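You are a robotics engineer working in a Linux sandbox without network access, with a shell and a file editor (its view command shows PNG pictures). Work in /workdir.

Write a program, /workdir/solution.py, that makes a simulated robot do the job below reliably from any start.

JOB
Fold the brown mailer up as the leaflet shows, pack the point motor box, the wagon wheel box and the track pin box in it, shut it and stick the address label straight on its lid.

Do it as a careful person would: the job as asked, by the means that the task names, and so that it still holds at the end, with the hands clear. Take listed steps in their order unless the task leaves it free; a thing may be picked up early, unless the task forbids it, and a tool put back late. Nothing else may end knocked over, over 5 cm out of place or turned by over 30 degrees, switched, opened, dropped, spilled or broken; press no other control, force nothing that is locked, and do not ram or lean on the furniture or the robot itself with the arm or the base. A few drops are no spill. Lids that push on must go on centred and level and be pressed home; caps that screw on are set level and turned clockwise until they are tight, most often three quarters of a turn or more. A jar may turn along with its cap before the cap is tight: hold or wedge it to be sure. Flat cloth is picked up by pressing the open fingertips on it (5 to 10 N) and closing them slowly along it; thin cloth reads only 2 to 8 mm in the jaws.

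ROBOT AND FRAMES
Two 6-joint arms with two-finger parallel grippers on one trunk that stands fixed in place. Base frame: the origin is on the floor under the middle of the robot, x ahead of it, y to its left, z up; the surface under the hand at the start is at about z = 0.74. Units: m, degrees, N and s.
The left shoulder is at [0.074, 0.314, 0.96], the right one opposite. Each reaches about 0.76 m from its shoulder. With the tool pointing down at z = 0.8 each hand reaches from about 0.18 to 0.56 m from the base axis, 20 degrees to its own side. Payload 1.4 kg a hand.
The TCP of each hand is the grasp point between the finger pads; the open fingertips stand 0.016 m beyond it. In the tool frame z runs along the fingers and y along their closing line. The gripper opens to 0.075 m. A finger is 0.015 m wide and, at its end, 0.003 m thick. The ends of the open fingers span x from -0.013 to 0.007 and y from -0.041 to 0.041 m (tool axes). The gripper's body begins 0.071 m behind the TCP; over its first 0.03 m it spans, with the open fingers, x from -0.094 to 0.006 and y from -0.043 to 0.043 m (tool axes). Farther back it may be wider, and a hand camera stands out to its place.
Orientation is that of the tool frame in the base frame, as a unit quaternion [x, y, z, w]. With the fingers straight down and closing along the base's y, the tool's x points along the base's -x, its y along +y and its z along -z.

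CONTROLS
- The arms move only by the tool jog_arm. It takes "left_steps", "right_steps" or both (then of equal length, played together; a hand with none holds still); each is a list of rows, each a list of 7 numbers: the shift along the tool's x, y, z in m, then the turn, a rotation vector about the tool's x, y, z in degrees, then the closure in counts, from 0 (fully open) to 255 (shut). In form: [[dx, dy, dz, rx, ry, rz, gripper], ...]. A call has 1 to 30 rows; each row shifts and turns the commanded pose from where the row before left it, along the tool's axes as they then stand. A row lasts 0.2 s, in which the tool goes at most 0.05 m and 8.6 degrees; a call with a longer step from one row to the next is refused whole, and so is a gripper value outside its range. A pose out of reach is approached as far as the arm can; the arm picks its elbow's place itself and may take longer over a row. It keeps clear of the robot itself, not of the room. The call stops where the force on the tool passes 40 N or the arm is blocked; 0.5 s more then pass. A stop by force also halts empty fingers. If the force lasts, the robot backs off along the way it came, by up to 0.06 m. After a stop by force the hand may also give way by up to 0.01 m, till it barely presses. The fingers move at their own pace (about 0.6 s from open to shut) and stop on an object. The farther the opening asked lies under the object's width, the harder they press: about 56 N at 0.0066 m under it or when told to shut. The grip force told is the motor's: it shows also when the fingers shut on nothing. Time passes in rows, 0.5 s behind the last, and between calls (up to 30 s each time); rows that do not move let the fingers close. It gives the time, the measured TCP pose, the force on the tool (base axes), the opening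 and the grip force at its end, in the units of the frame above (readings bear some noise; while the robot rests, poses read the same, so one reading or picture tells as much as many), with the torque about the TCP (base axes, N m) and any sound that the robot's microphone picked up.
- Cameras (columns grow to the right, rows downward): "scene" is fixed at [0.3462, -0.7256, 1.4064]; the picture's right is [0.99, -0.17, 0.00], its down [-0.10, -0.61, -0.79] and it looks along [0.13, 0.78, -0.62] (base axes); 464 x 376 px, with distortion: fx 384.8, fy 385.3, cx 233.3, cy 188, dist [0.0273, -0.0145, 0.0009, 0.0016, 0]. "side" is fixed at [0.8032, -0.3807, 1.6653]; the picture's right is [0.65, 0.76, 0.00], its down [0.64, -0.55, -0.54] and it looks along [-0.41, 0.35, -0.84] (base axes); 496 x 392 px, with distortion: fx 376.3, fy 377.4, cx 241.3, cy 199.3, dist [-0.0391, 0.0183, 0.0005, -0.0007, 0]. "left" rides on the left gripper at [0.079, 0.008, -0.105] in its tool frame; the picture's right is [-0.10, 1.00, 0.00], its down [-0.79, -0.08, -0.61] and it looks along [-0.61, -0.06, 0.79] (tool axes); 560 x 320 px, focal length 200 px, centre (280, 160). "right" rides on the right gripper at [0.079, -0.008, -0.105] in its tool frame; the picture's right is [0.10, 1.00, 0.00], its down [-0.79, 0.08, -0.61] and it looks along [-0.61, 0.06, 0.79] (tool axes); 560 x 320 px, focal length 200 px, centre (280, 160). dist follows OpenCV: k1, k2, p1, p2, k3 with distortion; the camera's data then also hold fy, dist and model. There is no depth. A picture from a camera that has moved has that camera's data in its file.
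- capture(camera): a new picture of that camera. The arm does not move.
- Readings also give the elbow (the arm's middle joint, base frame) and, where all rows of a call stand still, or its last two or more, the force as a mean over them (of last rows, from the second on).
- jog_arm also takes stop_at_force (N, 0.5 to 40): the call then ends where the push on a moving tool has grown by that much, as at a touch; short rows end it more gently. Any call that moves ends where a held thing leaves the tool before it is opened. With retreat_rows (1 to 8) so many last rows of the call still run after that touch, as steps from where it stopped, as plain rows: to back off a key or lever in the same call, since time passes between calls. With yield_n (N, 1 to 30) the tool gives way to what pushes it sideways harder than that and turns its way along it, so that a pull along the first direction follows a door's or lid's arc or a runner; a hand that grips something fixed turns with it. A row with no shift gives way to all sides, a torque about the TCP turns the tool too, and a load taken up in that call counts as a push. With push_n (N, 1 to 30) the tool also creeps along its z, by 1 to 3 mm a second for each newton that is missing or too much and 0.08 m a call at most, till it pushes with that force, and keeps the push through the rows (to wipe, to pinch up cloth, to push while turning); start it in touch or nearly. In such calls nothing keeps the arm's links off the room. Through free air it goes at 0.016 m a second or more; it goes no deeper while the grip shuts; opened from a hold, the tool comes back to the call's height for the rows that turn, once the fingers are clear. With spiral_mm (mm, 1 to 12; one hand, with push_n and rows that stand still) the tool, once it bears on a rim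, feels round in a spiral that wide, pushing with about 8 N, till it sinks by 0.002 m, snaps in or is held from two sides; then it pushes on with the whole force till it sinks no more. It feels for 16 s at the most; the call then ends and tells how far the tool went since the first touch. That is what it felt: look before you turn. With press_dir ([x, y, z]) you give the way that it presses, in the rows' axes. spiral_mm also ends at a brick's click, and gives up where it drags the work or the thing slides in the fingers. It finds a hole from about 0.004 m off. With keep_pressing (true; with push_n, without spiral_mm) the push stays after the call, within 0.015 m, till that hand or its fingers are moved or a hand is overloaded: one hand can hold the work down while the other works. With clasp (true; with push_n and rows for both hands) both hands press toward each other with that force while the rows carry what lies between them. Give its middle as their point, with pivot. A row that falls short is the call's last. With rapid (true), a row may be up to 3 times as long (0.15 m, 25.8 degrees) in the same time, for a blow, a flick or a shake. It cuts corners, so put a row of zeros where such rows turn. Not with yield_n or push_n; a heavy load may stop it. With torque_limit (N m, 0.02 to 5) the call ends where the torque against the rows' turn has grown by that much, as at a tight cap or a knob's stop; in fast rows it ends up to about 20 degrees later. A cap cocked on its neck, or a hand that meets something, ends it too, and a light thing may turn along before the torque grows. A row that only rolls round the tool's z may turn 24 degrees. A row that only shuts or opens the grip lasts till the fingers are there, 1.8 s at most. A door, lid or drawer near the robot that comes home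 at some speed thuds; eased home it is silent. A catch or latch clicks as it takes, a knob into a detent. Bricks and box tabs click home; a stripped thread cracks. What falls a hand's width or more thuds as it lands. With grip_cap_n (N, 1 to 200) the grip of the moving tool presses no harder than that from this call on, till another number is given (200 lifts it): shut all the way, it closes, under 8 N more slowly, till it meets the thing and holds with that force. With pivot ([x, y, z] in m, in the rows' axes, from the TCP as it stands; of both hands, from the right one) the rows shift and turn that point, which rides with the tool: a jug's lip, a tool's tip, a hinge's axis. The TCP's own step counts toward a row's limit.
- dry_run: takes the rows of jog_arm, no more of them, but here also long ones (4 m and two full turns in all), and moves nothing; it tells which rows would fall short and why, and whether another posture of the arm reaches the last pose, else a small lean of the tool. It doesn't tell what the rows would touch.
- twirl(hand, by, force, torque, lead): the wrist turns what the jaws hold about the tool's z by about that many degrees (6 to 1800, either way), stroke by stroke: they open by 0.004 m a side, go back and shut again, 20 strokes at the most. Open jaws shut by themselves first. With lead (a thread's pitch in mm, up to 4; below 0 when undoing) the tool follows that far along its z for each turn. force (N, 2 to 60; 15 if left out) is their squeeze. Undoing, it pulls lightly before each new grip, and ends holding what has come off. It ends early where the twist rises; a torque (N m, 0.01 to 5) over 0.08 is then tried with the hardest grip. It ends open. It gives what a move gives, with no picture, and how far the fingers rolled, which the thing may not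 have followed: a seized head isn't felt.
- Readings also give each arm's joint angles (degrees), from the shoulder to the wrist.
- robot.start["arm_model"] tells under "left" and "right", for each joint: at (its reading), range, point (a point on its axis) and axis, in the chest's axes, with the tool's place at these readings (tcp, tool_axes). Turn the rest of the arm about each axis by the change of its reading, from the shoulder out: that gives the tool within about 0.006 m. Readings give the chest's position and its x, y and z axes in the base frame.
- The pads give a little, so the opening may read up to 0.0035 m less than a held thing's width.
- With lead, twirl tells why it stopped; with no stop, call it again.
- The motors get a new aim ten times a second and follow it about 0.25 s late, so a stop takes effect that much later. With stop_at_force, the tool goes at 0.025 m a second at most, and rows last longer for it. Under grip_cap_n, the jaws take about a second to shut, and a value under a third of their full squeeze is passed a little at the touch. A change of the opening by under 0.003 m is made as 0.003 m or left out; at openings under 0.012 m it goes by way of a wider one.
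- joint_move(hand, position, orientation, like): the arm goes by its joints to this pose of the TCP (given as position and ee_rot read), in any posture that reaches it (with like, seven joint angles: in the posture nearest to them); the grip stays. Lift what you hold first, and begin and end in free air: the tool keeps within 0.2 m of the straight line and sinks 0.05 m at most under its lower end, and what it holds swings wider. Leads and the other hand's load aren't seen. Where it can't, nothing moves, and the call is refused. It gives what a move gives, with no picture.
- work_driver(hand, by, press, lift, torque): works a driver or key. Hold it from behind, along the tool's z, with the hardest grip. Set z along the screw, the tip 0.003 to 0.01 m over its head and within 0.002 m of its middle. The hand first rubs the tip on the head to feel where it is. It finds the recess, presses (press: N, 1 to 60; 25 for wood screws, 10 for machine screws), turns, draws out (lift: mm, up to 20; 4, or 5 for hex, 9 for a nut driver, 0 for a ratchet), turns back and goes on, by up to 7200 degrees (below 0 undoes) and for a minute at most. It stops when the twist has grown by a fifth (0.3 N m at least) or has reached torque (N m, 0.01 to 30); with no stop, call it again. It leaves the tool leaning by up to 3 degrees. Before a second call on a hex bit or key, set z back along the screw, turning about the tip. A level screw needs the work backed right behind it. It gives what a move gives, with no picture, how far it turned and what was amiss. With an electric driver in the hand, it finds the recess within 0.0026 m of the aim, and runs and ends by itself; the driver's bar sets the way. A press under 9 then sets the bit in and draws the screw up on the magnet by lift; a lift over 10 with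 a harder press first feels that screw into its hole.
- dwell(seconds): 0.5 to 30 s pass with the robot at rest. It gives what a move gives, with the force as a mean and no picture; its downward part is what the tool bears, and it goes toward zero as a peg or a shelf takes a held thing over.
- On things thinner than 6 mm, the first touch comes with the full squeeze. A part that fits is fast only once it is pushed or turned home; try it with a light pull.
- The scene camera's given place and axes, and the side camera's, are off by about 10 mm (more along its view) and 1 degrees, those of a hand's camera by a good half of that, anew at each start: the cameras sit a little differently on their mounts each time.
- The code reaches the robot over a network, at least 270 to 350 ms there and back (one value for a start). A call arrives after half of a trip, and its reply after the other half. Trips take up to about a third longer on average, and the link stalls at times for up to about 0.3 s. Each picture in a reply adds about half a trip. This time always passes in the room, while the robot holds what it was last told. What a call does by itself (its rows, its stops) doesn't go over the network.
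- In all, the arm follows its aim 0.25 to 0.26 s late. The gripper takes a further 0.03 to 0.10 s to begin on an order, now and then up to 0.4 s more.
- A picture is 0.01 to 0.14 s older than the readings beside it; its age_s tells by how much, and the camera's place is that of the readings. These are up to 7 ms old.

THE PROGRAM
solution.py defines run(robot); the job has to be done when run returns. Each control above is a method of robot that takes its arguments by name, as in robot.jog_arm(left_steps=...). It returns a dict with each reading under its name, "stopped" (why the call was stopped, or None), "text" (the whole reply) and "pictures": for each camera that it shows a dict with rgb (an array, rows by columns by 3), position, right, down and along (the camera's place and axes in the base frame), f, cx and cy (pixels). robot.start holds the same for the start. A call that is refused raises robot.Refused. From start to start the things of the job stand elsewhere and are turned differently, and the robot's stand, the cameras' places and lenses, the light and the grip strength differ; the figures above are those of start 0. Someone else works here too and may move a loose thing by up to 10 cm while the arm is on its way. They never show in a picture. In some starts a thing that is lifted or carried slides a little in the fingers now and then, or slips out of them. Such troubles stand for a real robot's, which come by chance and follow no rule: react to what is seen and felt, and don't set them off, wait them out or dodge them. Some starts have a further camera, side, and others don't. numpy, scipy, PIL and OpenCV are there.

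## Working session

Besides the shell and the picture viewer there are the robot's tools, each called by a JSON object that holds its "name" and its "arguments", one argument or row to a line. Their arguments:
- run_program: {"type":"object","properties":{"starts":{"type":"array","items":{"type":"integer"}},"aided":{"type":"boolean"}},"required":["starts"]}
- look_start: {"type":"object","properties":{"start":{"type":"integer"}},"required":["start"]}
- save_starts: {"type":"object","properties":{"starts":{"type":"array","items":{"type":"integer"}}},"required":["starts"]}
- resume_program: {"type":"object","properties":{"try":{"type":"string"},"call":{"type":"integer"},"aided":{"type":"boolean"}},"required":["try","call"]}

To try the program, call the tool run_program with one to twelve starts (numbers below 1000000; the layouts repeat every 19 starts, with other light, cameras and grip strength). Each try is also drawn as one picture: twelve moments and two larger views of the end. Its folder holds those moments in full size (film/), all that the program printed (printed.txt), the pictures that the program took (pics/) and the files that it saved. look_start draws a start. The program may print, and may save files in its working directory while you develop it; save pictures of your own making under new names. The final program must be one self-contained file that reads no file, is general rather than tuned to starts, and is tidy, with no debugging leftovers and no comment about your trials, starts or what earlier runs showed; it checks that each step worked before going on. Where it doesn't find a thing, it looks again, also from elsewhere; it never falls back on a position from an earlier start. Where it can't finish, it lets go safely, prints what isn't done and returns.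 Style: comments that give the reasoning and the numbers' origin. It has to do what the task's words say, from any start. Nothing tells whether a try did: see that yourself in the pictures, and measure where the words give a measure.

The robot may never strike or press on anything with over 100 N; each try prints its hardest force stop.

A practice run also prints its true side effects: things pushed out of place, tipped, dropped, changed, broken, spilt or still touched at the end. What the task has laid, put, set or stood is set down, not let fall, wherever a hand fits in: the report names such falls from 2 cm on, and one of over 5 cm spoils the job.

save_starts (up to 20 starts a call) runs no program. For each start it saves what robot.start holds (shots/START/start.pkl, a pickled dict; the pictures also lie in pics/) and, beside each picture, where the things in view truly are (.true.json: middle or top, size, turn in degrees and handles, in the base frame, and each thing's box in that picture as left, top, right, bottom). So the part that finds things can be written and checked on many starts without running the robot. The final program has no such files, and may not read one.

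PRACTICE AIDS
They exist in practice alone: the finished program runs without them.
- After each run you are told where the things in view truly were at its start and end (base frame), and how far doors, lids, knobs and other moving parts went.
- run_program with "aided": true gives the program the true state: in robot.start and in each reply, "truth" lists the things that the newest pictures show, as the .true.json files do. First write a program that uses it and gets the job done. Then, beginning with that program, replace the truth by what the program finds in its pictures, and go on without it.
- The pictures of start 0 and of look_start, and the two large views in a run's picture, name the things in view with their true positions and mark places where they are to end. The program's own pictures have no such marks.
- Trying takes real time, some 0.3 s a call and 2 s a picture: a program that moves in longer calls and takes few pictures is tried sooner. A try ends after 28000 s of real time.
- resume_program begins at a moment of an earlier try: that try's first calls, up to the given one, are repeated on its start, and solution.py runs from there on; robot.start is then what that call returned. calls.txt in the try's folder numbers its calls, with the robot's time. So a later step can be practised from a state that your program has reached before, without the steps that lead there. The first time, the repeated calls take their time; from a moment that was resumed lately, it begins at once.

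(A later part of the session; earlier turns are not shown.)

```bash
cd /workdir; ls runs/096_start84 | head; cat runs/096_start84/printed.txt; sed -n '885,1005p' runs/096_start84/calls.txt | cut -c1-170
```

```text
calls.txt
film
film.png
pics
printed.txt
solution.py
sticking the label on: the move was stopped: stopped in row 1 (right hand): the force on the tool passed its limit at 46 N (the readings are from after the stop); the commanded pose is now the measured one
sticking the label on: the move was stopped: stopped in row 1 (right hand): the force on the tool passed its limit at 47 N (the readings are from after the stop); the commanded pose is now the measured one
sticking the label on: the move was stopped: stopped in row 7 (right hand): the force on the tool passed its limit at 40 N (the readings are from after the stop); the commanded pose is now the measured one
sticking the label on: the move was stopped: stopped in row 1 (right hand): the force on the tool passed its limit at 51 N (the readings are from after the stop); the commanded pose is now the measured one
Given up (sticking the label on). Not done: sticking the label on.
885 1282.0 s jog_arm
886 1283.1 s jog_arm
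887 1284.2 s jog_arm
888 1286.4 s jog_arm
889 1287.4 s jog_arm
890 1288.5 s jog_arm
891 1289.6 s jog_arm
892 1292.1 s jog_arm
893 1293.2 s jog_arm
894 1293.5 s capture
895 1295.4 s jog_arm
896 1296.5 s jog_arm
897 1297.5 s jog_arm
898 1298.6 s jog_arm
899 1299.9 s jog_arm
900 1301.1 s jog_arm
901 1302.9 s jog_arm
902 1305.8 s jog_arm
903 1309.0 s jog_arm
904 1309.3 s capture
905 1310.7 s jog_arm
906 1311.9 s jog_arm
907 1313.0 s jog_arm
908 1314.0 s jog_arm
909 1314.4 s capture
910 1315.0 s capture
911 1315.5 s capture
912 1316.1 s capture
913 1316.6 s capture
914 1322.2 s jog_arm
915 1322.6 s capture
916 1323.1 s capture
917 1323.7 s capture
918 1325.3 s jog_arm
919 1326.3 s jog_arm
920 1327.4 s jog_arm
921 1328.5 s jog_arm
922 1331.0 s jog_arm
923 1332.2 s jog_arm
924 1334.1 s jog_arm
925 1337.0 s jog_arm
926 1340.4 s jog_arm
927 1340.7 s capture
928 1342.0 s jog_arm
929 1343.0 s jog_arm
930 1344.1 s jog_arm
931 1345.1 s jog_arm
932 1345.6 s capture
933 1346.1 s capture
934 1346.6 s capture
935 1347.1 s capture
936 1347.6 s capture
937 1353.2 s jog_arm
938 1353.6 s capture
939 1354.9 s jog_arm
940 1356.0 s jog_arm
941 1357.0 s jog_arm
942 1358.0 s jog_arm
943 1360.4 s jog_arm
944 1361.5 s jog_arm
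945 1364.0 s jog_arm
946 1365.1 s jog_arm
947 1366.2 s jog_arm
948 1366.5 s capture
949 1368.5 s jog_arm
950 1369.6 s jog_arm
951 1371.3 s jog_arm
952 1372.6 s jog_arm
953 1374.3 s jog_arm
954 1377.2 s jog_arm
955 1380.4 s jog_arm
956 1380.7 s capture
957 1382.0 s jog_arm
958 1383.1 s jog_arm
959 1384.2 s jog_arm
960 1385.2 s jog_arm
961 1385.6 s capture
962 1386.1 s capture
963 1386.6 s capture
964 1387.9 s jog_arm
965 1389.7 s jog_arm
966 1392.8 s jog_arm
```

```bash
cd /workdir; ls runs/096_start84/pics | grep png | tail -40 | tr '\n' ' '; cat pp.py; sed -n '966,1030p' runs/096_start84/calls.txt | tr '\n' ';'
```

```text
862_right.png 864_left.png 865_scene.png 866_side.png 867_right.png 874_left.png 886_left.png 887_scene.png 888_side.png 889_right.png 890_scene.png 891_side.png 894_right.png 903_right.png 911_right.png 916_right.png 917_scene.png 918_side.png 919_scene.png 920_side.png 922_right.png 933_right.png 943_right.png 948_right.png 949_scene.png 950_side.png 951_scene.png 952_side.png 954_right.png 955_scene.png 956_side.png 966_right.png 971_right.png 972_scene.png 973_side.png 974_scene.png 975_side.png 977_right.png 987_right.png 995_right.png """pp RUN_START:n1c,n2c+... [cols] [zoom]: saved pictures (built runs) at or after each number"""
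import sys,glob,cv2,numpy as np,os
ims=[]; k=float(sys.argv[3]) if len(sys.argv)>3 else 1
for spec in sys.argv[1].split('+'):
    d,ns=spec.split(':')
    for n in ns.split(','):
        cam={'s':'scene','d':'side','l':'left','r':'right'}[n[-1]]
        fs=sorted((int(os.path.basename(f).split('_')[0]),f) for f in glob.glob('runs/'+d.replace('_','_start')+f'/pics/*_{cam}.png'))
        i,f=next((x for x in fs if x[0]>=int(n[:-1])),fs[-1]); im=cv2.resize((255*(cv2.imread(f)/255.)**.75).astype(np.uint8),None,fx=k,fy=k,interpolation=cv2.INTER_CUBIC)
        im=im[::-1,::-1].copy() if n[-1] in 'lr' else im; cv2.putText(im,f'{d} {i}',(5,15),0,.5,(255,0,0),1); ims.append(im)
c=int(sys.argv[2]) if len(sys.argv)>2 else 3
H,W=max(i.shape[0] for i in ims),max(i.shape[1] for i in ims); ims=[np.pad(i,((0,H-i.shape[0]),(0,W-i.shape[1]),(0,0))) for i in ims]
while len(ims)%c: ims.append(0*ims[0])
cv2.imwrite('v/a.png',np.vstack([np.hstack(ims[i:i+c]) for i in range(0,len(ims),c)]))
966 1392.8 s jog_arm;
```

```bash
cd /workdir; cat src/f_job.py
```

```text
# ---------------------------------------------------------------- what is known, and the basic moves

SAG = 5.5       # degrees by which the back wall stands steeper when the floor is flat than when the blank is tipped
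LOOKOUTS = ((420, 330, 0), (340, 200, -50), (330, 400, 50), (520, 250, -60), (400, 60, -75), (330, 120, -120))


class Job:
    """What is known of the table, and the moves that every step is made of."""

    def __init__(self, robot):
        self.rig = Rig(robot)
        self.arms = self.rig.arms
        self.mailer, self.tipped = None, False
        self.edge = 0.0             # the table reaches at least this near the robot
        self.boxes, self.label, self.board, self.leaflet = other_things()
        self.rests = {}
        self.busy = set()           # hands that hold the mailer and must stay

    @property
    def frame(self):
        return self.mailer.frame

    @property
    def angles(self):
        return self.mailer.angles

    def expect(self, angles):
        self.mailer = self.mailer.folded(angles)

    def obstacles(self):
        things = (*self.boxes, self.label, self.board, self.leaflet)
        return {t.name: (t.solid, t.frame) for t in things if t.frame is not None}

    def world(self, mailer=None):
        return {**self.obstacles(), **(panels_of(mailer or self.lying(self.tipped)) if self.mailer else {})}

    def cameras(self, first=None):
        return list(dict.fromkeys([first or "scene", *self.rig.fixed, *HANDS]))

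    # ---- looking

    def lying(self, tipped):
        """While its back wall is half up, the blank may tip back until the lid lies on the table."""
        return self.mailer.folded({"floor": self.angles["back"] - SAG, "back": 0}) if tipped else self.mailer

    def see(self, first=None, ranges=None, least=1, doubt=2.0):
        """Fit the mailer anew, taking one camera after another until its place and the angles with these ranges are certain.

        What a hand's camera shows of that arm's error becomes its trim, so that hand and mailer
        agree where they are about to meet.
        """
        ranges, cameras = ranges or {}, self.cameras(first)

        def measured(tipped, frame):
            wanted = {"floor" if tipped and name == "back" else name: span for name, span in ranges.items()}
            return measure(views, Mailer(frame, self.lying(tipped).angles), wanted)

        def lid_down():
            return fit.angles["back"] < 8 < self.angles["back"] - 7 and fit.angles["floor"] < 10

        views = [self.rig.look(camera) for camera in cameras[:least - 1]]
        for camera in cameras[least - 1:]:
            views.append(self.rig.look(camera))
            fit = measured(self.tipped, self.frame)
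            if fit.met > 70 and fit.share > 0.6 and not lid_down() and all(fit.doubt[c] < doubt and n > 10 for c, n in fit.leads.items()):
                break
        else:
            for tipped in (False, True)[:1 + (15 < self.angles["back"] < 50)]:
                if (fit.share < 0.7 or lid_down()) and tipped != self.tipped:
                    fit = max(fit, measured(tipped, self.frame), key=lambda f: f.score)
                if fit.share < 0.55:    # it has been pushed, or someone has moved it
                    shape = self.lying(tipped)
                    moved = max((fit_mailer(views, Mailer(frame, shape.angles), (12, 12, 0, 0, 0, 5), only=~moved_by(ranges))
                                 for frame in mailer_thing(shape).places(views)), key=lambda f: f.score, default=fit)
                    fit = max(fit, measured(tipped, moved.frame), key=lambda f: f.score)
            if fit.share < 0.4 or fit.met < 60:
                raise Trouble("the mailer is not to be seen in the shape expected")
        for view, found in zip(views, fit.cameras):
            if view.hand and view.hand not in self.busy:
                self.arms[view.hand].trim = found @ inverse(view.pose) @ self.arms[view.hand].trim
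        self.mailer = Mailer(fit.frame, {**self.angles, **{c: fit.angles[c] for name in fit.leads for c in alike(name, 0)}, "floor": 0})
        self.tipped = fit.angles["floor"] > 10
        if self.tipped:
            self.expect({"back": fit.angles["floor"] + SAG})
        return fit

    def spot(self, thing, hand, fixed=False):
        """Find a thing where it was, else anywhere; if need be, the hands go to look from other places."""
        views = [self.rig.look(camera) for camera in (self.rig.fixed if fixed else [hand])]
        rise = 2 * (thing in self.boxes and not fixed)      # a box may lie on something else than its board
        if thing.frame is not None and thing.find(views, thing.frame, rise) and thing.quality > 0.55:
            return
        views += [] if fixed else [self.rig.look(camera) for camera in self.rig.fixed]
        for spy, target in [(None, None)] + [(h, tool((x, y * SIDE[h], 920), (15, 0), facing * SIDE[h]))
                                              for h in (hand, other_hand(hand)) for x, y, facing in LOOKOUTS]:
            if spy and spy not in self.busy:
                q, miss = self.arms[spy].reach(target)
                if miss > 10 or min(self.room(spy, q, OPEN).values()) < 15:
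                    continue
                self.travel(spy, target, OPEN)
                views = [self.rig.look(camera) for camera in (spy, *self.rig.fixed)]
            if thing.find(views):
                return
        raise Trouble(f"the {thing.name} is nowhere to be seen")

    # ---- moving through free air

    def room(self, hand, q, opening):
        return Posture(self.arms[hand], q, opening).room(self.world(), Posture(self.arms[other_hand(hand)]))

    def travel(self, hand, target, opening=None, like=None, yielding=False):
        """Go round everything to a pose; the other hand makes way if it has to and is free to."""
        arm, other = self.arms[hand], other_hand(hand)
        opening = arm.grip if opening is None else opening
        if np.linalg.norm(gap(arm.true(arm.aim_q), target)) > 70:
            arm.trim = np.eye(4)
        goal, miss = arm.reach(target) if like is None else arm.solve(target, like)
        if miss > 15:
            raise Trouble(f"the {hand} hand cannot reach {np.round(target[:3, 3])}")
        for guard in (0, 12, 24):
            arm.unbias()
            way, stays = None, yielding or other in self.busy or self.parked(other)
            if stays or self.room(hand, goal, opening)["other arm"] > 70:
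                way = route(arm, goal, max(opening, arm.grip), self.world(), Posture(self.arms[other]), guard)
            if way is None and not stays:
                self.travel(other, self.rest(other), yielding=True)
                continue
            if way is None:
                break
            stopped = self.rig.play({hand: self.rig.thin(arm, [(q, opening) for q in way])}, may_stop=True)
            if not stopped or "blocked" in stopped and np.linalg.norm(gap(arm.now(), target)) < 20:
                return
            if "reach" not in stopped:
                raise Trouble(f"the {hand} arm was stopped on its way: {stopped}")
        raise Trouble(f"the {hand} hand finds no free way to {np.round(target[:3, 3])}")

    def rest(self, hand):
        """Where a hand waits: aside, facing the mailer, and hiding the least of it from the fixed cameras."""
        if hand not in self.rests:
            arm, k = self.arms[hand], SIDE[hand]
            eyes = np.array([View(self.rig.robot.start["pictures"][c]).told[:3, 3] for c in self.rig.fixed])[:, None, None]
            rays = unit(block(range(280, 560, 40), range(-180, 181, 60), [780])[:, None] - eyes)

            def hidden(T):
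                balls, radii = arm.links(arm.reach(T)[0])
                balls, radii = np.r_[balls, [carry(T, (-30, 0, -80))]], np.r_[radii, 70]
                return (np.linalg.norm(cross(rays, balls - eyes), axis=-1) < radii + 10).any(-1).mean()

            self.rests[hand] = min((tool((x, k * y, 950), (20 * cosd(facing), -20 * k * sind(facing)), -facing * k) for x, y, facing in
                                    ((320, 370, 65), (270, 470, 50), (200, 540, 30), (440, 400, 70))), key=lambda T: round(8 * hidden(T)))
        return self.rests[hand]

    def parked(self, hand):
        return np.linalg.norm(gap(self.arms[hand].now(), self.rest(hand))) < 50

    def park(self, *hands):
        for hand in hands or HANDS:
            if not self.parked(hand):
                self.travel(hand, self.rest(hand))

    def approach(self, hand, key, opening, like=None, thing=None, **looking):
        """Go to the pose that `key` gives for the mailer, or the thing, as it then is, and look again from there."""
        for _ in range(3):
            target = key()
            self.travel(hand, target, opening, like)
            if thing:
                self.spot(thing, hand)
            else:
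                self.see(hand, **looking)
            if np.linalg.norm(gap(target, key())) < 12:
                self.rig.go(hand, key(), slack=15)
                return self.rig.settle(hand)
        raise Trouble("it does not stay where it was seen")

    def rating(self, hand, keys, opening, ignore=(), enough=8.0, spare=12.0):
        """The least room, up to enough, that a hand has at these (pose, mailer); it counts against them if they are barely in reach."""
        arm = self.arms[hand]
        worst, q = enough, arm.reach(keys[0][0])[0]
        for target, mailer in keys:
            q, miss = arm.solve(target, q)
            farther = arm.solve(pose(spare * unit((target[:3, 3] - arm.points[0]) * (1, 1, 0))) @ target, q)[1]
            room = Posture(arm, q, opening).room(self.world(mailer))
            worst = min(worst, enough - miss - farther / 3 + 0.5, *(v for n, v in room.items() if not n.startswith(("fingers table", *ignore))))
        return worst

    def feasible(self, hand, options, opening, ignore=(), enough=8.0, spare=12.0):
        """The first of the options (value, keys) that has enough room, else the best."""
        rated = []
        for value, keys in options:
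            rated.append((self.rating(hand, keys, opening, ignore, enough, spare), value))
            if rated[-1][0] >= enough:
                break
        return max(rated, key=lambda r: r[0])[1]

    # ---- holding and letting go

    def hold(self, hand, spots, force, against, shapes=({},), z=CARD + 1):
        """Press the card down with the shut fingertips, in a posture that leaves room for the other hand's poses."""
        arm, other, k = self.arms[hand], self.arms[other_hand(hand)], SIDE[hand]
        q = other.reach(against[0])[0]
        postures = [Posture(other, q := other.solve(T, q)[0], 50) for T in against]
        worlds = [self.world(self.mailer.folded(shape)) for shape in shapes]

        under = ["fingers table"] + ["fingers " + n for n, T in unfold({**self.angles, **shapes[0]}).items() if abs(T[2, 2]) > 0.999]

        def key(choice, up):
            inward, spot, forward, facing = choice
            return self.frame @ tool((*spot, z + up), (forward, -k * inward), -k * facing)

        def room(choice):
            q, miss = arm.reach(key(choice, 8))
            mine = Posture(arm, q, 0)
            rooms = [v + 12 * (n in under) for world in worlds for n, v in mine.room(world).items()]
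            # A nearly straight elbow lurches, and its force readings mean nothing.
            spare = STRETCH * (1 - cosd((q[2] - STRAIGHT) / 2)) - max(arm.overreach(mine.tool), -3)
            return min(20 - miss, spare + 4, *rooms, *(mine.from_arm(p) - 5 for p in postures))

        rated = []
        for choice in product((12, 25, 40), spots, (5, -5, 15, 28), (0, 30, 60, 90)):
            rated.append((room(choice), choice))
            if rated[-1][0] > 16:
                break
        choice = max(rated)[1]
        B_LOG("    hold", round(max(rated)[0]), choice)
        self.approach(hand, lambda: key(choice, 12 + self.tilt(choice[1][0])), 0)
        self.press(hand, key(choice, 0), force)

    def tilt(self, x):
        """How far above the table the floor may stand at this x; a tipped blank leans by up to 37 degrees."""
        return self.tipped * (HALF_X + 10 - x) * 0.75

    def press(self, hand, target, force):
        self.busy.add(hand)
        self.tipped = False
        self.rig.touch(hand, target, force=force)

    def lift(self, *hands):
        for hand in hands:
            here = self.arms[hand].now()
            self.rig.go(hand, here, raised(here, 25), slack=30, may_stop=True)
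            self.busy.discard(hand)

    def release(self, hand, opening=16, distance=45):
        """Open the jaws and draw the fingers straight back."""
        self.rig.grasp(hand, opening, may_stop=True)
        self.rig.go(hand, withdrawn(self.arms[hand].true(self.arms[hand].aim_q), distance), slack=40)
        self.busy.discard(hand)

    def let_go(self, *hands):
        """After a mishap: free these hands, or both, and take them out of the way."""
        hands = hands or HANDS
        self.busy -= set(hands)
        for hand in hands:
            arm = self.arms[hand]
            arm.load = None
            if not self.parked(hand):
                self.rig.go(hand, (arm.now(), min(arm.opening + 14, OPEN)), may_stop=True, slack=40, grip_cap_n=200)
                here = arm.now()

                def room(way):
                    return sum(min(self.room(hand, arm.solve(pose(t * way) @ here, arm.q)[0], arm.grip).values()) for t in (0.3, 0.6, 1))

                ways = [45 * unit(a * UP - b * here[:3, 2] + (c, 0, 0)) for a, b, c in ((0.3, 1, 0), (1, 1, 0), (1, 0, 0), (1, 0, 0.7))]
                self.rig.go(hand, pose(max(ways, key=room)) @ here, speed=60, may_stop=True, slack=60)
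        for hand in hands:
            try:
                self.park(hand)
            except Trouble:     # hemmed in, as far as is known; above it all there is room
                self.rig.go(hand, raised(self.arms[hand].now(), 90), speed=60, may_stop=True, slack=90)
        self.park(*hands)

    def insist(self, what, act, check, tries=4):
        """Act until the check says that it has worked."""
        upset = False
        for attempt in range(tries + 1):
            try:
                if upset:
                    self.let_go()
                if attempt and check():
                    return
                upset = False
                if attempt < tries:
                    act()
            except (Trouble, self.rig.robot.Refused) as trouble:
                print(f"{what}: {trouble}")
                upset = True
        raise Defeat(what)

    # ---- where to work

    def station(self, nominal, leeway, shapes=({},), hands=(), front=45.0):
        """A frame near the nominal (x, y, yaw) at which the mailer's shapes and these hand poses (in its frame) clear its neighbours.

        The table must reach `front` mm nearer than its middle. Where the mailer will do as it lies, that is the answer.
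        """
        outlines = [np.vstack([carry(T, SLABS[n].points[::3]) for n, T in unfold({**self.angles, **s}).items()]) for s in ({}, *shapes)]
        grips = [carry(T, solid.points[::3]) for T, opening in hands for solid in hand_solids(opening)]
        points, here = np.vstack(outlines + grips), np.r_[self.frame[:2, 3], yaw_of(self.frame)]

        def crowding(place, points, margin):
            return sum(max(margin - solid.distance(carry(inverse(T) @ level(*place), points)).min(), 0) ** 2
                       for solid, T in (*self.obstacles().values(), (STAND, pose((14, 0, 0))))) / 9

        def cost(place):
            on_the_way = sum(crowding(here + t * (place - here), outlines[0], 6) for t in (0.3, 0.65))
            return ((((place - nominal) / leeway) ** 2).sum() + crowding(place, points, 16) + on_the_way
                    + max(self.edge + front - place[0], 0) ** 2 / 16)

        moves = block(*[(-1, 0, 1)] * 3) * leeway
        place = min([here, *(nominal + 1.5 * moves), *(nominal + np.outer((-4, -3, 3, 4), (0, leeway[1], 0)))], key=cost)
        for scale in (1, 1, 0.5, 0.5, 0.25, 0.25):
            place = min(place + scale * moves, key=cost)
        return self.frame if cost(here) < cost(place) + 1.5 else level(*place)


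# ---------------------------------------------------------------- the survey

# Postures from which a hand looks at the blank: shift from the anchor, lean and facing (all for
# the left hand), and opening. They differ in every joint, so that each joint's error shows.
SIGHTS = (((0, 0, 170), (15, -15), -20, 75), ((-20, 50, 110), (0, 0), 0, 0), ((0, 150, 90), (5, -48), 0, 75),
          ((-10, 60, 110), (45, -10), 10, 75), ((40, -30, 110), (30, -10), 30, 0), ((0, 20, 100), (15, -15), -80, 75),
          ((-60, 0, 130), (20, 5), -120, 0), ((60, 40, 90), (35, -25), -40, 75))


def find_neighbours(job, views):
    """Find what lies round the mailer, so that it can be kept clear of."""
    views = [masked(view, job.mailer, PANELS) for view in views]
    for thing in (job.leaflet, *job.boxes, job.board):
        if not thing.find([view for view in views if not view.hand]):
            thing.find(views, lenient=True)
    job.spot(job.label, "right", fixed=True)
    job.park()


def survey(job):
    """Find the flat blank, and learn from it how the arms and cameras truly stand."""
    rig = job.rig
    job.park("left", "right")
    for _ in range(3):
        views = [rig.look(c) for c in job.cameras()]
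        blank = mailer_thing(Mailer(np.eye(4)))
        if not blank.find(views, lenient=True):
            continue
        job.mailer = Mailer(blank.frame)
        job.leaflet.find(views)
        sights = [sight(view, job.mailer) for view in views]
        anchor = np.clip(job.frame[:3, 3], (350, -30, TABLE), (400, 30, TABLE))
        for hand, k in SIDE.items():
            for (x, y, z), lean, facing, opening in SIGHTS:
                target = tool(anchor + (x, k * y, z), (lean[0], k * lean[1]), k * facing)
                q, miss = job.arms[hand].reach(target)
                if miss < 10 and min(job.room(hand, q, opening).values()) > 20:
                    job.travel(hand, target, opening)
                    sights.append(sight(rig.look(hand), job.mailer))
            job.park(hand)
        # The sightings fit together only if the blank has lain still meanwhile.
        again = sight(rig.look("scene"), job.mailer)
        if not sights[0] or not again or np.linalg.norm(inverse(again[1])[:3, 3] - inverse(sights[0][1])[:3, 3]) > 3:
            continue
        sights = [s for s in sights if s]
        if all(sum(s[0].hand == hand for s in sights) >= 4 for hand in HANDS):
            job.mailer = Mailer(calibrate(rig, sights, job.frame))
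            for view, seen, _ in sights:
                view.pose = job.frame @ seen
            find_neighbours(job, [s[0] for s in sights])
            # The blank lay with its nearest corner no more than about 20 mm over the table's edge.
            job.edge = min(carry(T, SLABS[n].points)[:, 0].min() for n, T in zip(PANELS, job.mailer.panels)) + 20
            B_MARK(job, "cal")
            return
    raise Trouble("the flat blank was not seen well enough")
```

```bash
cd /workdir; python3 pp.py 096_84:889r,894r,903r,911r,916r,922r,933r,943r,948r 3; head -3 runs/096_start84/calls.txt; tail -3 runs/096_start84/calls.txt; cat runs/096_start84/pics/903_right.json; ls runs/096_start84/film
```

```text
1 2.7 s jog_arm
2 5.4 s jog_arm
3 5.8 s capture
964 1387.9 s jog_arm
965 1389.7 s jog_arm
966 1392.8 s jog_arm
{"position": [0.3545, -0.4278, 0.9045], "right": [-0.6837, -0.1168, -0.7204], "down": [-0.5391, 0.7462, 0.3907], "along": [0.4919, 0.6554, -0.5731], "f": 200.0, "cx": 280.0, "cy": 160.0, "age_s": 0.025}00_0s.png
01_119s.png
02_319s.png
03_419s.png
04_581s.png
05_725s.png
06_977s.png
07_1136s.png
08_1195s.png
09_1272s.png
10_1323s.png
11_1393s.png
```

View /workdir/v/a.png

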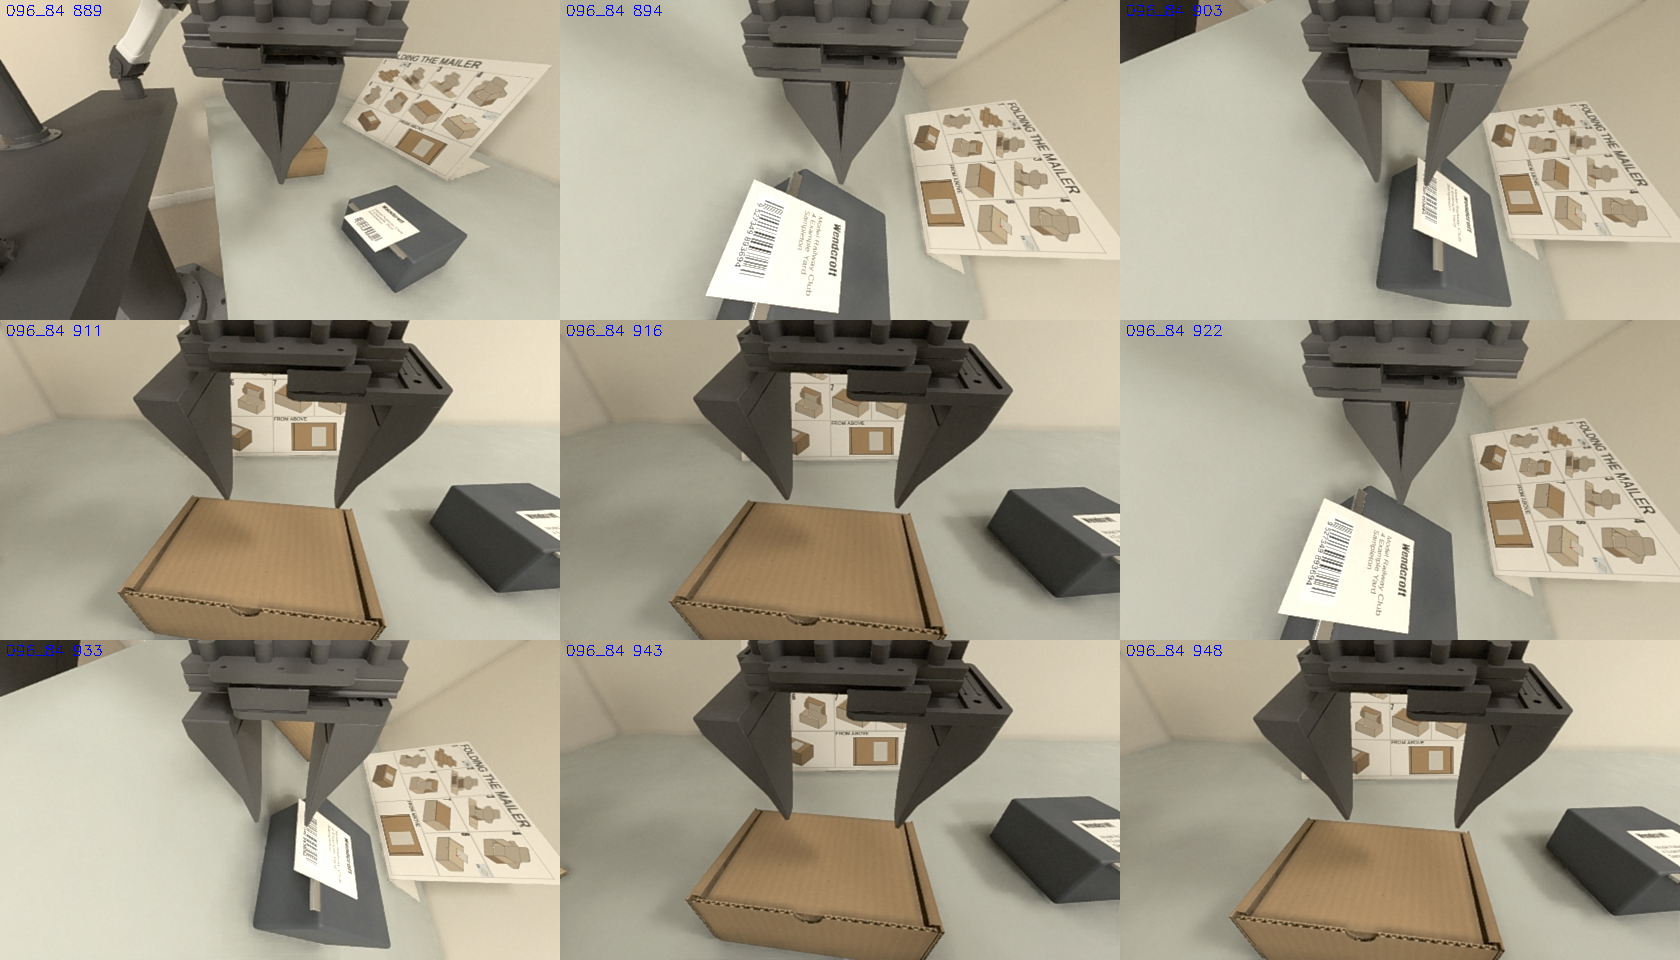

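```bash
cd /workdir; sed -n '845,885p' runs/096_start84/calls.txt | tr '\n' ';'; echo; cat runs/096_start85/printed.txt | cut -c1-200; for n in 894 903 922 933 954 966 977 987 995; do python3 -c "
import json;d=json.load(open('runs/096_start84/pics/${n}_right.json'));print($n,d['position'],d['along'])"; done; cat shots/8/*scene*.true.json | python3 -c "
import json,sys
d=json.load(sys.stdin)
for t in (d if isinstance(d,list) else d.get('things',d)): print(t)" | cut -c1-250
```

```text
845 1226.8 s jog_arm;846 1228.2 s jog_arm;847 1228.6 s capture;848 1229.2 s capture;849 1230.3 s capture;850 1231.6 s capture;851 1233.0 s capture;852 1233.6 s capture;853 1237.8 s jog_arm;854 1240.7 s jog_arm;855 1241.0 s capture;856 1242.3 s jog_arm;857 1243.3 s jog_arm;858 1244.5 s jog_arm;859 1245.6 s jog_arm;860 1247.9 s jog_arm;861 1249.0 s jog_arm;862 1251.5 s jog_arm;863 1252.6 s jog_arm;864 1252.9 s capture;865 1255.0 s jog_arm;866 1256.1 s jog_arm;867 1257.3 s jog_arm;868 1258.6 s jog_arm;869 1260.3 s jog_arm;870 1263.3 s jog_arm;871 1266.4 s jog_arm;872 1266.8 s capture;873 1268.0 s jog_arm;874 1269.1 s jog_arm;875 1270.2 s jog_arm;876 1271.2 s jog_arm;877 1271.5 s capture;878 1272.1 s capture;879 1272.6 s capture;880 1273.2 s capture;881 1273.7 s capture;882 1279.3 s jog_arm;883 1279.7 s capture;884 1280.9 s jog_arm;885 1282.0 s jog_arm;
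creasing the tuck flap: the left hand cannot reach [410. 103. 923.], by 15 mm
sticking the label on: the move was stopped: stopped in row 7 (right hand): the force on the tool passed its limit at 40 N (the readings are from after the stop); the commanded pose is now the measure
sticking the label on: the move was stopped: stopped in row 1 (right hand): the force on the tool passed its limit at 40 N (the readings are from after the stop); the commanded pose is now the measure
sticking the label on: the move was stopped: stopped in row 1 (right hand): the force on the tool passed its limit at 40 N (the readings are from after the stop); the commanded pose is now the measure
sticking the label on: the right hand cannot reach [ 484. -245.  852.]
Given up (sticking the label on). Not done: sticking the label on.
894 [0.4163, -0.3793, 0.9296] [0.4938, 0.6571, -0.5696]
903 [0.3545, -0.4278, 0.9045] [0.4919, 0.6554, -0.5731]
922 [0.42, -0.3803, 0.9265] [0.4705, 0.6628, -0.5825]
933 [0.3586, -0.4282, 0.9049] [0.4869, 0.6569, -0.5757]
954 [0.4289, -0.38, 0.9316] [0.4872, 0.6595, -0.5725]
966 [0.3654, -0.0325, 0.9679] [0.8291, -0.0378, -0.5578]
977 [0.4267, -0.3803, 0.927] [0.4736, 0.6563, -0.5874]
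987 [0.3632, -0.4285, 0.9043] [0.4902, 0.6568, -0.573]
995 [0.3626, -0.0305, 0.9656] [0.8373, -0.0341, -0.5457]cat: 'shots/8/*scene*.true.json': No such file or directory
Traceback (most recent call last):
  File "<string>", line 3, in <module>
    d=json.load(sys.stdin)
json.decoder.JSONDecodeError: Expecting value: line 1 column 1 (char 0)
```

```bash
cd /workdir; cat h.py | head -120; cat tr.py; cat ov; cat lg
```

```text
"""dev harness for the real program"""
import glob, pickle, time, os, sys, traceback, types, copyreg, json
lib=types.ModuleType('lib'); sys.modules['lib']=lib
_src=os.path.join(os.getcwd(),'src') if os.path.isdir('src') else '/workdir/src'
for _f in sorted(glob.glob(_src+'/*.py')): exec(compile(open(_f).read(),_f,'exec'),lib.__dict__)
from lib import *
np.set_printoptions(precision=1,suppress=True,linewidth=200)
TN={'front wall':'front','back wall':'back','lid':'lid','tuck flap':'tuck','tuck':'tuck','lid tuck':'tuck'}
for _h in HANDS: TN.update({f'{_h} front ear':f'{_h} front ear',f'{_h} back ear':f'{_h} back ear',f'{_h} outer wall':f'{_h} outer',f'{_h} wall top':f'{_h} top',f'{_h} inner wall':f'{_h} inner',f'{_h} lid wing':f'{_h} wing'})
short=lambda n:''.join(w[0] for w in n.split()[:-1]).upper()+n.split()[-1]
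def tight(r,lim=12): return ' '.join(f'{k}={v:.0f}' for k,v in sorted(r.items(),key=lambda x:x[1]) if v<lim).replace('fingers ','f:')
def _vstate(v):
    d={k:x for k,x in v.__dict__.items() if k not in('smooth','even','red','blue','light','dbg')}
    d['rgb']=cv2.imencode('.png',v.rgb)[1]; d['hidden']=cv2.imencode('.png',v.hidden)[1]; return d
def _vset(v,d):
    v.__dict__.update(d); v.rgb=cv2.imdecode(v.rgb,1); v.hidden=cv2.imdecode(v.hidden,0); v.smooth=cv2.GaussianBlur(v.rgb.astype(np.float32),(0,0),0.7); v.balance(v.grey)
View.__getstate__=_vstate; View.__setstate__=_vset
def _tset(t,d):
    b,*r=other_things(); t.__dict__.update({x.name:x for x in b+r}[d['name']].__dict__); t.__dict__.update(d)
Thing.__getstate__=lambda t:{k:x for k,x in t.__dict__.items() if k not in('looks','likeness','template','rough','solid','region','yaws')}; Thing.__setstate__=_tset
Rig.__getstate__=lambda r:{k:x for k,x in r.__dict__.items() if k not in('robot',)}|{'reply':{k:x for k,x in r.reply.items() if k not in('pictures','truth')}}
class Rec:
    def __init__(s,robot,n=0):
        s.r=robot; s.start=robot.start; s.Refused=robot.Refused; s.f=open('log.txt','w'); s.n=n; s.T={}; s.vf=open('views.pkl','wb'); s.t0=time.time(); s.eat(robot.start)
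    def eat(s,r):
        for t in r.get('truth',[]): s.T[t['name'].replace('brown mailer ','')]=dict(t,n=s.n)
    def __getattr__(s,n):
        if n.startswith('__'): raise AttributeError(n)
        def f(**k):
            r=getattr(s.r,n)(**k); s.n+=1
            if n=='capture': s.eat(r)
            if r.get('stopped'): s.p('   STOP',s.n,r['stopped'][:110])
            for key in r:
                if 'sound' in key or 'hear' in key or 'reach' in key: s.p('   NOTE',s.n,key[:30],str(r[key])[:80]); open('notes.txt','a').write(r['text']+'\n')
            return r
        return f
    def p(s,*a): print(*[round(float(x),1) if isinstance(x,(float,np.floating)) else x for x in a],file=s.f,flush=True)
    def true_angles(s,since=-1): return {TN[n]:t['now'] for n,t in s.T.items() if 'now' in t and t['n']>since and n in TN}
    def true_frame(s,n='brown mailer',a=90):
        m=s.T.get(n); return m and level(m['centre'][0]*1000,m['centre'][1]*1000,m['yaw']+a,TABLE if n=='brown mailer' else m['centre'][2]*1000)
B=None
def log(*a): B.p(*a) if B else print(*a)
lib.log=log; lib.B_LOG=lambda *a: (B or 'grip' in a[0]) and a[1]<(10 if B else 6) and log(*a)
_look=Rig.look
def look(rig,c):
    v=_look(rig,c); v.grey=rig.greys[c]
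    if B: v.n=B.n; pickle.dump(('view',B.n,v,B.T),B.vf); B.vf.flush()
    return v
Rig.look=look
_see=Job.see
def see(job,first=None,ranges=None,*a,**k):
    creases=ranges or {}
    if not B: return _see(job,first,creases,*a,**k)
    n=B.n; pickle.dump(('see',n,job.mailer,(first,creases,a,k)),B.vf); who=sys._getframe(1).f_code.co_name; F0=job.frame
    try: f=_see(job,first,creases,*a,**k)
    except Trouble: log(f'[{B.n}] {who} LOST',{short(c):round(x) for c,x in B.true_angles(n).items() if abs(x-job.angles[c])>5}); raise
    A=B.true_angles(n); F=B.true_frame(); d=gap(F0,job.frame)[[0,1,5]]
    out=' '.join(f"{short(c)}={job.angles[c]:.0f}"+(f"/{A[c]:.0f}" if c in A else '') for c in CREASES if c in creases or c in A and abs(A[c]-job.angles[c])>5)
    if who in('approach','drive') and not creases and not out and abs(d).max()<(5 if who=='approach' else 12) and f.share>.65 and B.T['brown mailer']['tilt']<2: return f
    log(f'[{B.n}] {who} {B.n-n}v {f.share:.2f}/{f.met}','moved%s'%d if abs(d).max()>2.5 else '','e%s'%gap(F,job.frame)[[0,1,5]].round() if F is not None else '',('TILT%s'%B.T['brown mailer']['tilt'] if F is not None and B.T['brown mailer']['tilt']>1 else ''),out)
    return f
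Job.see=see
def check(job,tag):
    pickle.dump((B.n,job,B.T),open(f'ck_{tag}.pkl','wb')); log('CHECK',tag,B.n,f'{time.time()-B.t0:.0f}s cpu{time.process_time():.0f}',job.frame[:2,3].round(),round(yaw_of(job.frame)))
lib.B_MARK=lambda job,tag:check(job,tag) if B else MARKS.append(f"{tag}({job.frame[0,3]:.0f},{job.frame[1,3]:.0f},{yaw_of(job.frame):.0f})")
MARKS=[]
def runner(robot,body,ck=None):
    global B,JOB
    B=Rec(robot)
    if ck: B.n,job,B.T=pickle.load(open(ck,'rb')); job.rig.robot=B; job.__dict__.update({'tipped':False,**job.__dict__}); job.rig.__dict__.setdefault('clicks',0); [a.__dict__.setdefault('bias',np.eye(4)) for a in job.arms.values()]; job.expect({})
    else: job=Job(B)
    JOB=job
    try:
        for tag in body(job) or (): check(job,tag)
    except Exception: log(traceback.format_exc()[-700:])
    finally: job.__dict__.pop('see',0); pickle.dump((B.n,job,B.T),open('ck_last.pkl','wb'))
def records(d):
    f=open(d+'/views.pkl','rb')
    while True:
        try: yield pickle.load(f)
        except EOFError: return
def bright(v,k=1): return cv2.resize((255*(v.rgb/255.)**0.75).astype(np.uint8),None,fx=k,fy=k,interpolation=cv2.INTER_CUBIC)
def sheet(ims,cols=2,path='/workdir/v/a.png'):
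    H,W=max(i.shape[0] for i in ims),max(i.shape[1] for i in ims); ims=[np.pad(i,((0,H-i.shape[0]),(0,W-i.shape[1]),(0,0))) for i in ims]
    while len(ims)%cols: ims.append(0*ims[0])
    cv2.imwrite(path,np.vstack([np.hstack(ims[i:i+cols]) for i in range(0,len(ims),cols)])[...,::-1])
def dbg(v,k=1):
    im=bright(v,k)
    if hasattr(v,'dbg'):
      for t,o,ok,uv,n in zip(*v.dbg): cv2.circle(im,tuple(int(c) for c in (uv+n*o*ok+.5)*k),1 if k>1 else 0,[(0,255,255),(0,255,0),(255,0,255)][t] if ok and abs(o)<1 else (255,0,0),-1)
    return im[::-1,::-1] if v.hand else im
def tframe(T,n='brown mailer',a=90):
    m=T[n]; return level(m['centre'][0]*1000,m['centre'][1]*1000,m['yaw']+a,TABLE if n=='brown mailer' else m['centre'][2]*1000)
lib.print=lambda *a: log('  !!',*a)
SPY=set()
_play=Rig.play
def play(rig,paths,*a,**k):
    f=sys._getframe(1); g=f; who=[]
    while g and len(who)<2:
        if not g.f_code.co_filename.endswith('/h.py') and g.f_code.co_name not in('go','play'): who.append(g.f_code.co_qualname.split('.<')[0].split('.')[-1]+':%d'%g.f_lineno)
        g=g.f_back
    if B: B.who=(' '.join(who),list(paths),rig)
    r=_play(rig,paths,*a,**k)
    for h in paths:
        d=gap(rig.arms[h].command,rig.arms[h].read)
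        if B and f.f_code.co_name=='travel' and np.linalg.norm(d[:3])>11: log('   LAG',B.n,h,d.round(),rig.arms[h].force.round(),rig.arms[h].q.round())
    while f.f_code.co_filename.endswith(('b_arm.py','h.py')):
        if f.f_code.co_name in('settle','bear'): return r
        f=f.f_back
    if B and f.f_code.co_qualname.split('.<')[0] in SPY:
        h=next(iter(paths)); arm=rig.arms[h]; n=B.n; rig.look(h); A=B.true_angles(n); ch={c:x for c,x in A.items() if abs(x-LAST.get(c,0))>1.5}; LAST.update(ch)
        log(f'     {n} L{f.f_lineno} {h[0]}',carry(inverse(JOB.frame)@arm.now(),TIP).round(),arm.force.round(),f'w{arm.opening:.0f} g{arm.squeeze:.0f}',' '.join(f'{short(c)}={x:.0f}' for c,x in ch.items()),slid())
    return r
LAST={}; Rig.play=play
_note=Rig.note
def note(rig,reply):
    r=_note(rig,reply)
    if B and hasattr(B,'who'):
        a={h:dict(now=x.now(),read=x.read,q=x.q,force=x.force,w=x.opening,g=x.squeeze,before=x.command,bias=x.bias,trim=x.trim) for h,x in rig.arms.items()}
        with open('trace.pkl','ab') as f: pickle.dump((B.n,B.who[0],B.who[1],a,JOB.mailer and JOB.frame,reply.get('heard'),reply['stopped']),f)
"""tr RUN_START a b [w]: trace of calls (tip in the mailer's frame, or base with w)"""
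import sys
from h import *
d='runs/'+sys.argv[1].replace('_','_start'); a,b=int(sys.argv[2]),int(sys.argv[3]); f=open(d+'/trace.pkl','rb'); rs=[]
try:
    while 1: rs.append(pickle.load(f))
except EOFError: pass
I=lambda v:'['+' '.join('%d'%round(x) for x in v)+']'
for r,nx in zip(rs,rs[1:]+rs[-1:]):
    n,who,hs,A,F,heard,st=r
    if a<=n<=b:
        F=np.eye(4) if F is None or len(sys.argv)>4 else F; s=f'{n} {who}'
        for h in HANDS:
            x=A[h]; y=nx[3][h]
            if h in hs: s+=f" {h[0]}{I(carry(inverse(F)@x['now'],TIP))} F{I(x['force'])} w{x['w']:.0f} g{x['g']:.0f} lead{I(gap(x['read']@pose(TIP),y['bias']@y['before']@pose(TIP)))}"
            elif np.linalg.norm(x['force'])>4: s+=f" ({h[0]} F{I(x['force'])})"
        print(s,heard or '',(st or '')[:50])
#!/bin/bash
# ov RUN : overview
for d in /workdir/runs/$(printf %03d $((10#$1)))_start${2:-*}; do echo "== $(basename $d): $(grep '^CHECK' $d/log.txt | awk '{printf "%s:%s ",$2,$3}') $(grep '^CHECK' $d/log.txt | tail -1 | awk '{print $4}')"; grep -E '!!|^lib\.|Error|LAG|LOST|crack|thud|passed its|blocked|  label ' $d/log.txt | sed 's/\. / /g; s/  */ /g' | cut -c1-130 | uniq | head -${3:-9}; done
#!/bin/bash
# lg RUN_START fromtag totag [n]
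awk -v a="^CHECK $2 " -v b="^CHECK $3 " '$0~a{p=1} p{print} $0~b{p=0}' runs/${1/_/_start}/log.txt | grep -Ev '^ *[~^]|^  File|^    [a-z_.]+(\(| =|$)|^    (raise|return|yield|for|if|try)|^Traceback|Ltop=90.*ZZZ' | sed -E 's/\. / /g; s/\.\]/]/g; s/  */ /g; s/\[ /[/g; s/ [LR](top|inner)=90\/[0-9]+//g' | cut -c1-${5:-140} | head -${4:-40}
```

```bash
cd /workdir; cat dr.py; cat t54.py; python3 dr.py stick_label 8 9 2>&1 | tail -20; cat src/e_room.py
```

```text
import os; os.environ['OPENBLAS_NUM_THREADS']='1'
from h import *
import multiprocessing as mp
ENDS={'front':89,'back':37,**{f'{h} {e} ear':90 for h in HANDS for e in('front','back')}}
TRAY={**ENDS,'back':90,**side_angles('left',90,180),**side_angles('right',90,180)}
def f(s):
    def body(job):
        first=sys.argv[1].split(',')[0]
        if first!='fold_ends':
            job.expect(ENDS if first=='fold_sides' else TRAY); job.mailer=Mailer(side_station(job,'left',-10) if first=='fold_sides' else job.station((360,0,0),(12,45,7)),job.angles)
            if first in('close','stick_label'):
                for b in job.boxes: b.frame=None
            if first=='stick_label': job.expect({'lid':90,'tuck':90,'left wing':90,'right wing':90}); job.mailer=Mailer(closing_station(job),job.angles)
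        for n in sys.argv[1].split(','): getattr(lib,n)(job)
    dry(s,body)
if __name__=='__main__': mp.Pool(2).map(f,[int(x) for x in sys.argv[2:]] or range(19),1)
from h import *
import sys
d='runs/'+sys.argv[1].replace('_','_start'); a,b=int(sys.argv[2]),int(sys.argv[3]); h=sys.argv[4]; f=open(d+'/trace.pkl','rb'); n0,job,T0=pickle.load(open(d+'/ck_cal.pkl','rb')); arm=job.arms[h]
print(arm.errors)
while True:
    try: r=pickle.load(f)
    except EOFError: break
    if a<=r[0]<=b and h in r[2]:
        x=r[3][h]; arm.trim=x['trim']; job.mailer=Mailer(r[4],job.angles)
        print(r[0],r[1][:22],x['q'],x['force'].round(),gap(x['read'],x['before']).round(),tight(job.room(h,x['q'],x['w']),25)[:70])
8 stuck(468,-10,0) | 
    grip -3 (38, 12, 1)
9 stuck(468,-10,0) | 


# ---------------------------------------------------------------- keeping clear

# The stand that carries the arms, measured in the fixed cameras' pictures; it overhangs the table.
# The robot refuses poses that come within about 12 mm of it.
STAND = Solid([block((-100, 170), (-430, 430), (850, 880))], 25)


class Posture:
    """An arm at given joint readings, with what is needed to measure its room."""

    def __init__(self, arm, q=None, opening=None):
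        self.q = arm.aim_q if q is None else q
        self.tool, self.read = arm.true(self.q), arm.chain(self.q)[0]
        self.solids = hand_solids(int(round(arm.grip if opening is None else opening)))
        self.balls, self.radii = arm.links(self.q)
        self.load = arm.load

    def as_read(self):
        """The robot guards itself by its readings, not by where it truly is."""
        twin = copy(self)
        twin.tool = self.read
        return twin

    def from_body(self, solid, T, first=0):
        """Room between a solid and all of the arm but its fingers."""
        links = solid.distance(carry(inverse(T), self.balls[first:])) - self.radii[first:]
        return min(links.min(), clearance(self.solids[1], self.tool, solid, T))

    def from_fingers(self, solid, T):
        room = clearance(self.solids[0], self.tool, solid, T)
        return min(room, clearance(self.load[0], self.tool @ self.load[1], solid, T)) if self.load else room

    def from_arm(self, other):
        links = np.linalg.norm(self.balls[:, None] - other.balls, axis=2) - self.radii[:, None] - other.radii
        mine = [min(self.from_body(s, other.tool), self.from_fingers(s, other.tool)) for s in other.solids]
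        theirs = [(s.distance(carry(inverse(self.tool), other.balls)) - other.radii).min() for s in self.solids]
        return min(links.min(), *mine, *theirs)

    def room(self, things, other=None):
        """Room to everything, by name; a name that starts with "fingers" is the fingers' room."""
        guarded, lowest = self.as_read(), [carry(self.tool, s.points)[:, 2].min() for s in self.solids]
        out = {"fingers table": lowest[0] - TABLE, "table": min(lowest[1], (self.balls[:, 2] - self.radii).min()) - TABLE,
               "stand": min(guarded.from_body(STAND, np.eye(4), 8), guarded.from_fingers(STAND, np.eye(4))) - 12}
        for name, (solid, T) in things.items():
            out[name], out["fingers " + name] = self.from_body(solid, T), self.from_fingers(solid, T)
        if other:
            out["other arm"] = min(self.from_arm(other), guarded.from_arm(other.as_read()))
        return out


def other_hand(hand):
    return HANDS[hand == "left"]


def panels_of(mailer):
    return {name: (SLABS[name], T) for name, T in zip(PANELS, mailer.panels)}


def route(arm, goal, opening, things, other, guard=0.0):
    """Joint readings that lead through free air from where the arm is to the goal's, or None.

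    The stops on offer lie up, back, aside and ahead of both ends, on the arm's own side, and at random
    near those. The shortest way over them is tried, and a leg that is not free is struck out.
    """
    def room(q):
        return np.array(list(Posture(arm, q, opening).room(things, other).values()))

    def far(a, b):
        return abs(a - b) @ [1, 1, 0.8, 0.4, 0.3, 0.2]      # about 8 mm of the hand's way a unit

    ends = [(q, room(q)) for q in (arm.aim_q, goal)]
    # The robot guards itself against its stand and its other arm, so there the margin only has to spare a refusal.
    margin = np.array([{"stand": guard, "other arm": 10 + guard}.get(n, 18) for n in Posture(arm).room(things, other)])

    def fits(q):
        """Near its ends a route may be as tight as they are; from there the margin grows."""
        return (room(q) >= np.min([margin] + [np.minimum(r, r / 2) - 2 + 0.5 * far(q, end) for end, r in ends], axis=0)).all()

    @cache
    def free(i, k):
        count = int(np.ceil(max(far(stops[i], stops[k]) / 2.5, 1)))
        return all(fits(stops[i] + (stops[k] - stops[i]) * n / count) for n in sorted(range(1, count), key=lambda n: -(n & -n)))

    def offers():
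        """More and more stops: none, then the likely ones, then random ones."""
        yield []
        poses = [pose(distance * unit(way)) @ arm.true(q) for q, _ in ends for distance in (45, 130)
                 for way in (UP, -arm.true(q)[:3, 2], (-1, arm.side, 1), (0, arm.side, 0.2), (1, 0, 1))]
        yield ([arm.solve(T, ends[i // 10][0])[0] for i, T in enumerate(poses)]
               + [arm.reach(tool((x, y * arm.side, 940), (20, 0)))[0] for x, y in ((320, 240), (340, 400), (480, 420))])
        for _ in range(4):
            yield [np.clip(stops[i] + dice.normal(0, [10, 10, 12, 18, 18, 30]), *arm.ranges(arm.true(goal)))
                   for i in dice.integers(len(stops), size=25)]

    stops, dice = [arm.aim_q, goal], np.random.default_rng(0)
    for offer in offers():
        stops += filter(fits, offer)
        cost = (far(np.array(stops)[:, None], np.array(stops)) + 5) ** 2    # short legs are likelier to be free
        while (before := dijkstra(cost, indices=1, return_predecessors=True)[1])[0] > 0:
            way = [0]
            while way[-1] != 1:
                way.append(before[way[-1]])
            blocked = next((leg for leg in zip(way, way[1:]) if not free(*sorted(leg))), None)
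            if not blocked:
                for i in range(len(way) - 2, 0, -1):
                    if free(*sorted((way[i - 1], way[i + 1]))):
                        del way[i]
                return [stops[i] for i in way[1:]]
            cost[blocked] = cost[blocked[::-1]] = 0
    return None
```

```bash
cd /workdir; python3 pp.py 096_85:1028r,1038r,1047r,1057r,1065r,1074r,1085r,1095r,1105r 3; ls runs/096_start85/pics | grep png | tail -48 | tr '\n' ' '; tail -125 runs/096_start85/calls.txt | sed 's/ s jog_arm//; s/ s capture/c/' | tr '\n' ';'
```

```text
869_left.png 871_left.png 872_scene.png 878_right.png 879_scene.png 880_side.png 881_left.png 894_left.png 895_scene.png 896_side.png 897_right.png 900_right.png 910_left.png 911_scene.png 912_side.png 913_right.png 915_left.png 922_left.png 923_scene.png 925_right.png 934_left.png 943_left.png 944_scene.png 946_right.png 953_left.png 958_left.png 959_scene.png 960_side.png 962_left.png 963_scene.png 964_side.png 965_right.png 967_left.png 968_scene.png 969_side.png 970_right.png 972_left.png 973_scene.png 974_side.png 975_right.png 978_left.png 979_scene.png 980_side.png 981_right.png 988_left.png 997_left.png 998_scene.png 999_side.png 993 1384.1;994 1385.1;995 1387.4;996 1388.5;997 1389.5;998 1390.5;999 1393.0;1000 1394.0;1001 1395.0;1002 1395.4c;1003 1397.2;1004 1398.3;1005 1399.3;1006 1400.5;1007 1401.7;1008 1403.3;1009 1406.4;1010 1410.8;1011 1411.1c;1012 1412.3;1013 1413.3;1014 1414.4;1015 1414.7c;1016 1415.1c;1017 1415.7c;1018 1416.1c;1019 1416.6c;1020 1422.7;1021 1423.0c;1022 1424.2;1023 1425.2;1024 1426.2;1025 1427.2;1026 1429.5;1027 1431.9;1028 1432.9;1029 1433.2c;1030 1435.2;1031 1436.2;1032 1437.3;1033 1438.8;1034 1440.1;1035 1441.7;1036 1444.8;1037 1449.2;1038 1449.5c;1039 1450.7;1040 1451.8;1041 1452.8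;1042 1453.9;1043 1454.3c;1044 1454.7c;1045 1455.2c;1046 1455.7c;1047 1456.2c;1048 1458.9;1049 1459.2c;1050 1459.7c;1051 1460.1c;1052 1462.9;1053 1463.2c;1054 1463.8c;1055 1464.2c;1056 1468.4;1057 1468.7c;1058 1469.3c;1059 1469.7c;1060 1473.9;1061 1474.2c;1062 1474.7c;1063 1475.3c;1064 1477.8;1065 1478.2c;1066 1478.6c;1067 1479.1c;1068 1481.7;1069 1482.1c;1070 1482.6c;1071 1483.0c;1072 1487.1;1073 1489.8;1074 1490.1c;1075 1490.5c;1076 1491.0c;1077 1493.8;1078 1494.1c;1079 1494.5c;1080 1495.0c;1081 1499.0;1082 1499.4c;1083 1499.8c;1084 1500.3c;1085 1504.8;1086 1505.1c;1087 1505.5c;1088 1506.0c;1089 1508.6;1090 1509.0c;1091 1509.4c;1092 1509.9c;1093 1512.5;1094 1512.8c;1095 1513.3c;1096 1513.8c;1097 1517.7;1098 1521.4;1099 1521.7c;1100 1523.1;1101 1523.3c;1102 1523.8c;1103 1524.2c;1104 1526.3;1105 1527.9;1106 1531.2;1107 1535.7;1108 1536.0c;1109 1537.3;1110 1538.3;1111 1539.3;1112 1539.6c;1113 1540.0c;1114 1540.5c;1115 1541.7;1116 1543.4;1117 1547.9;
```

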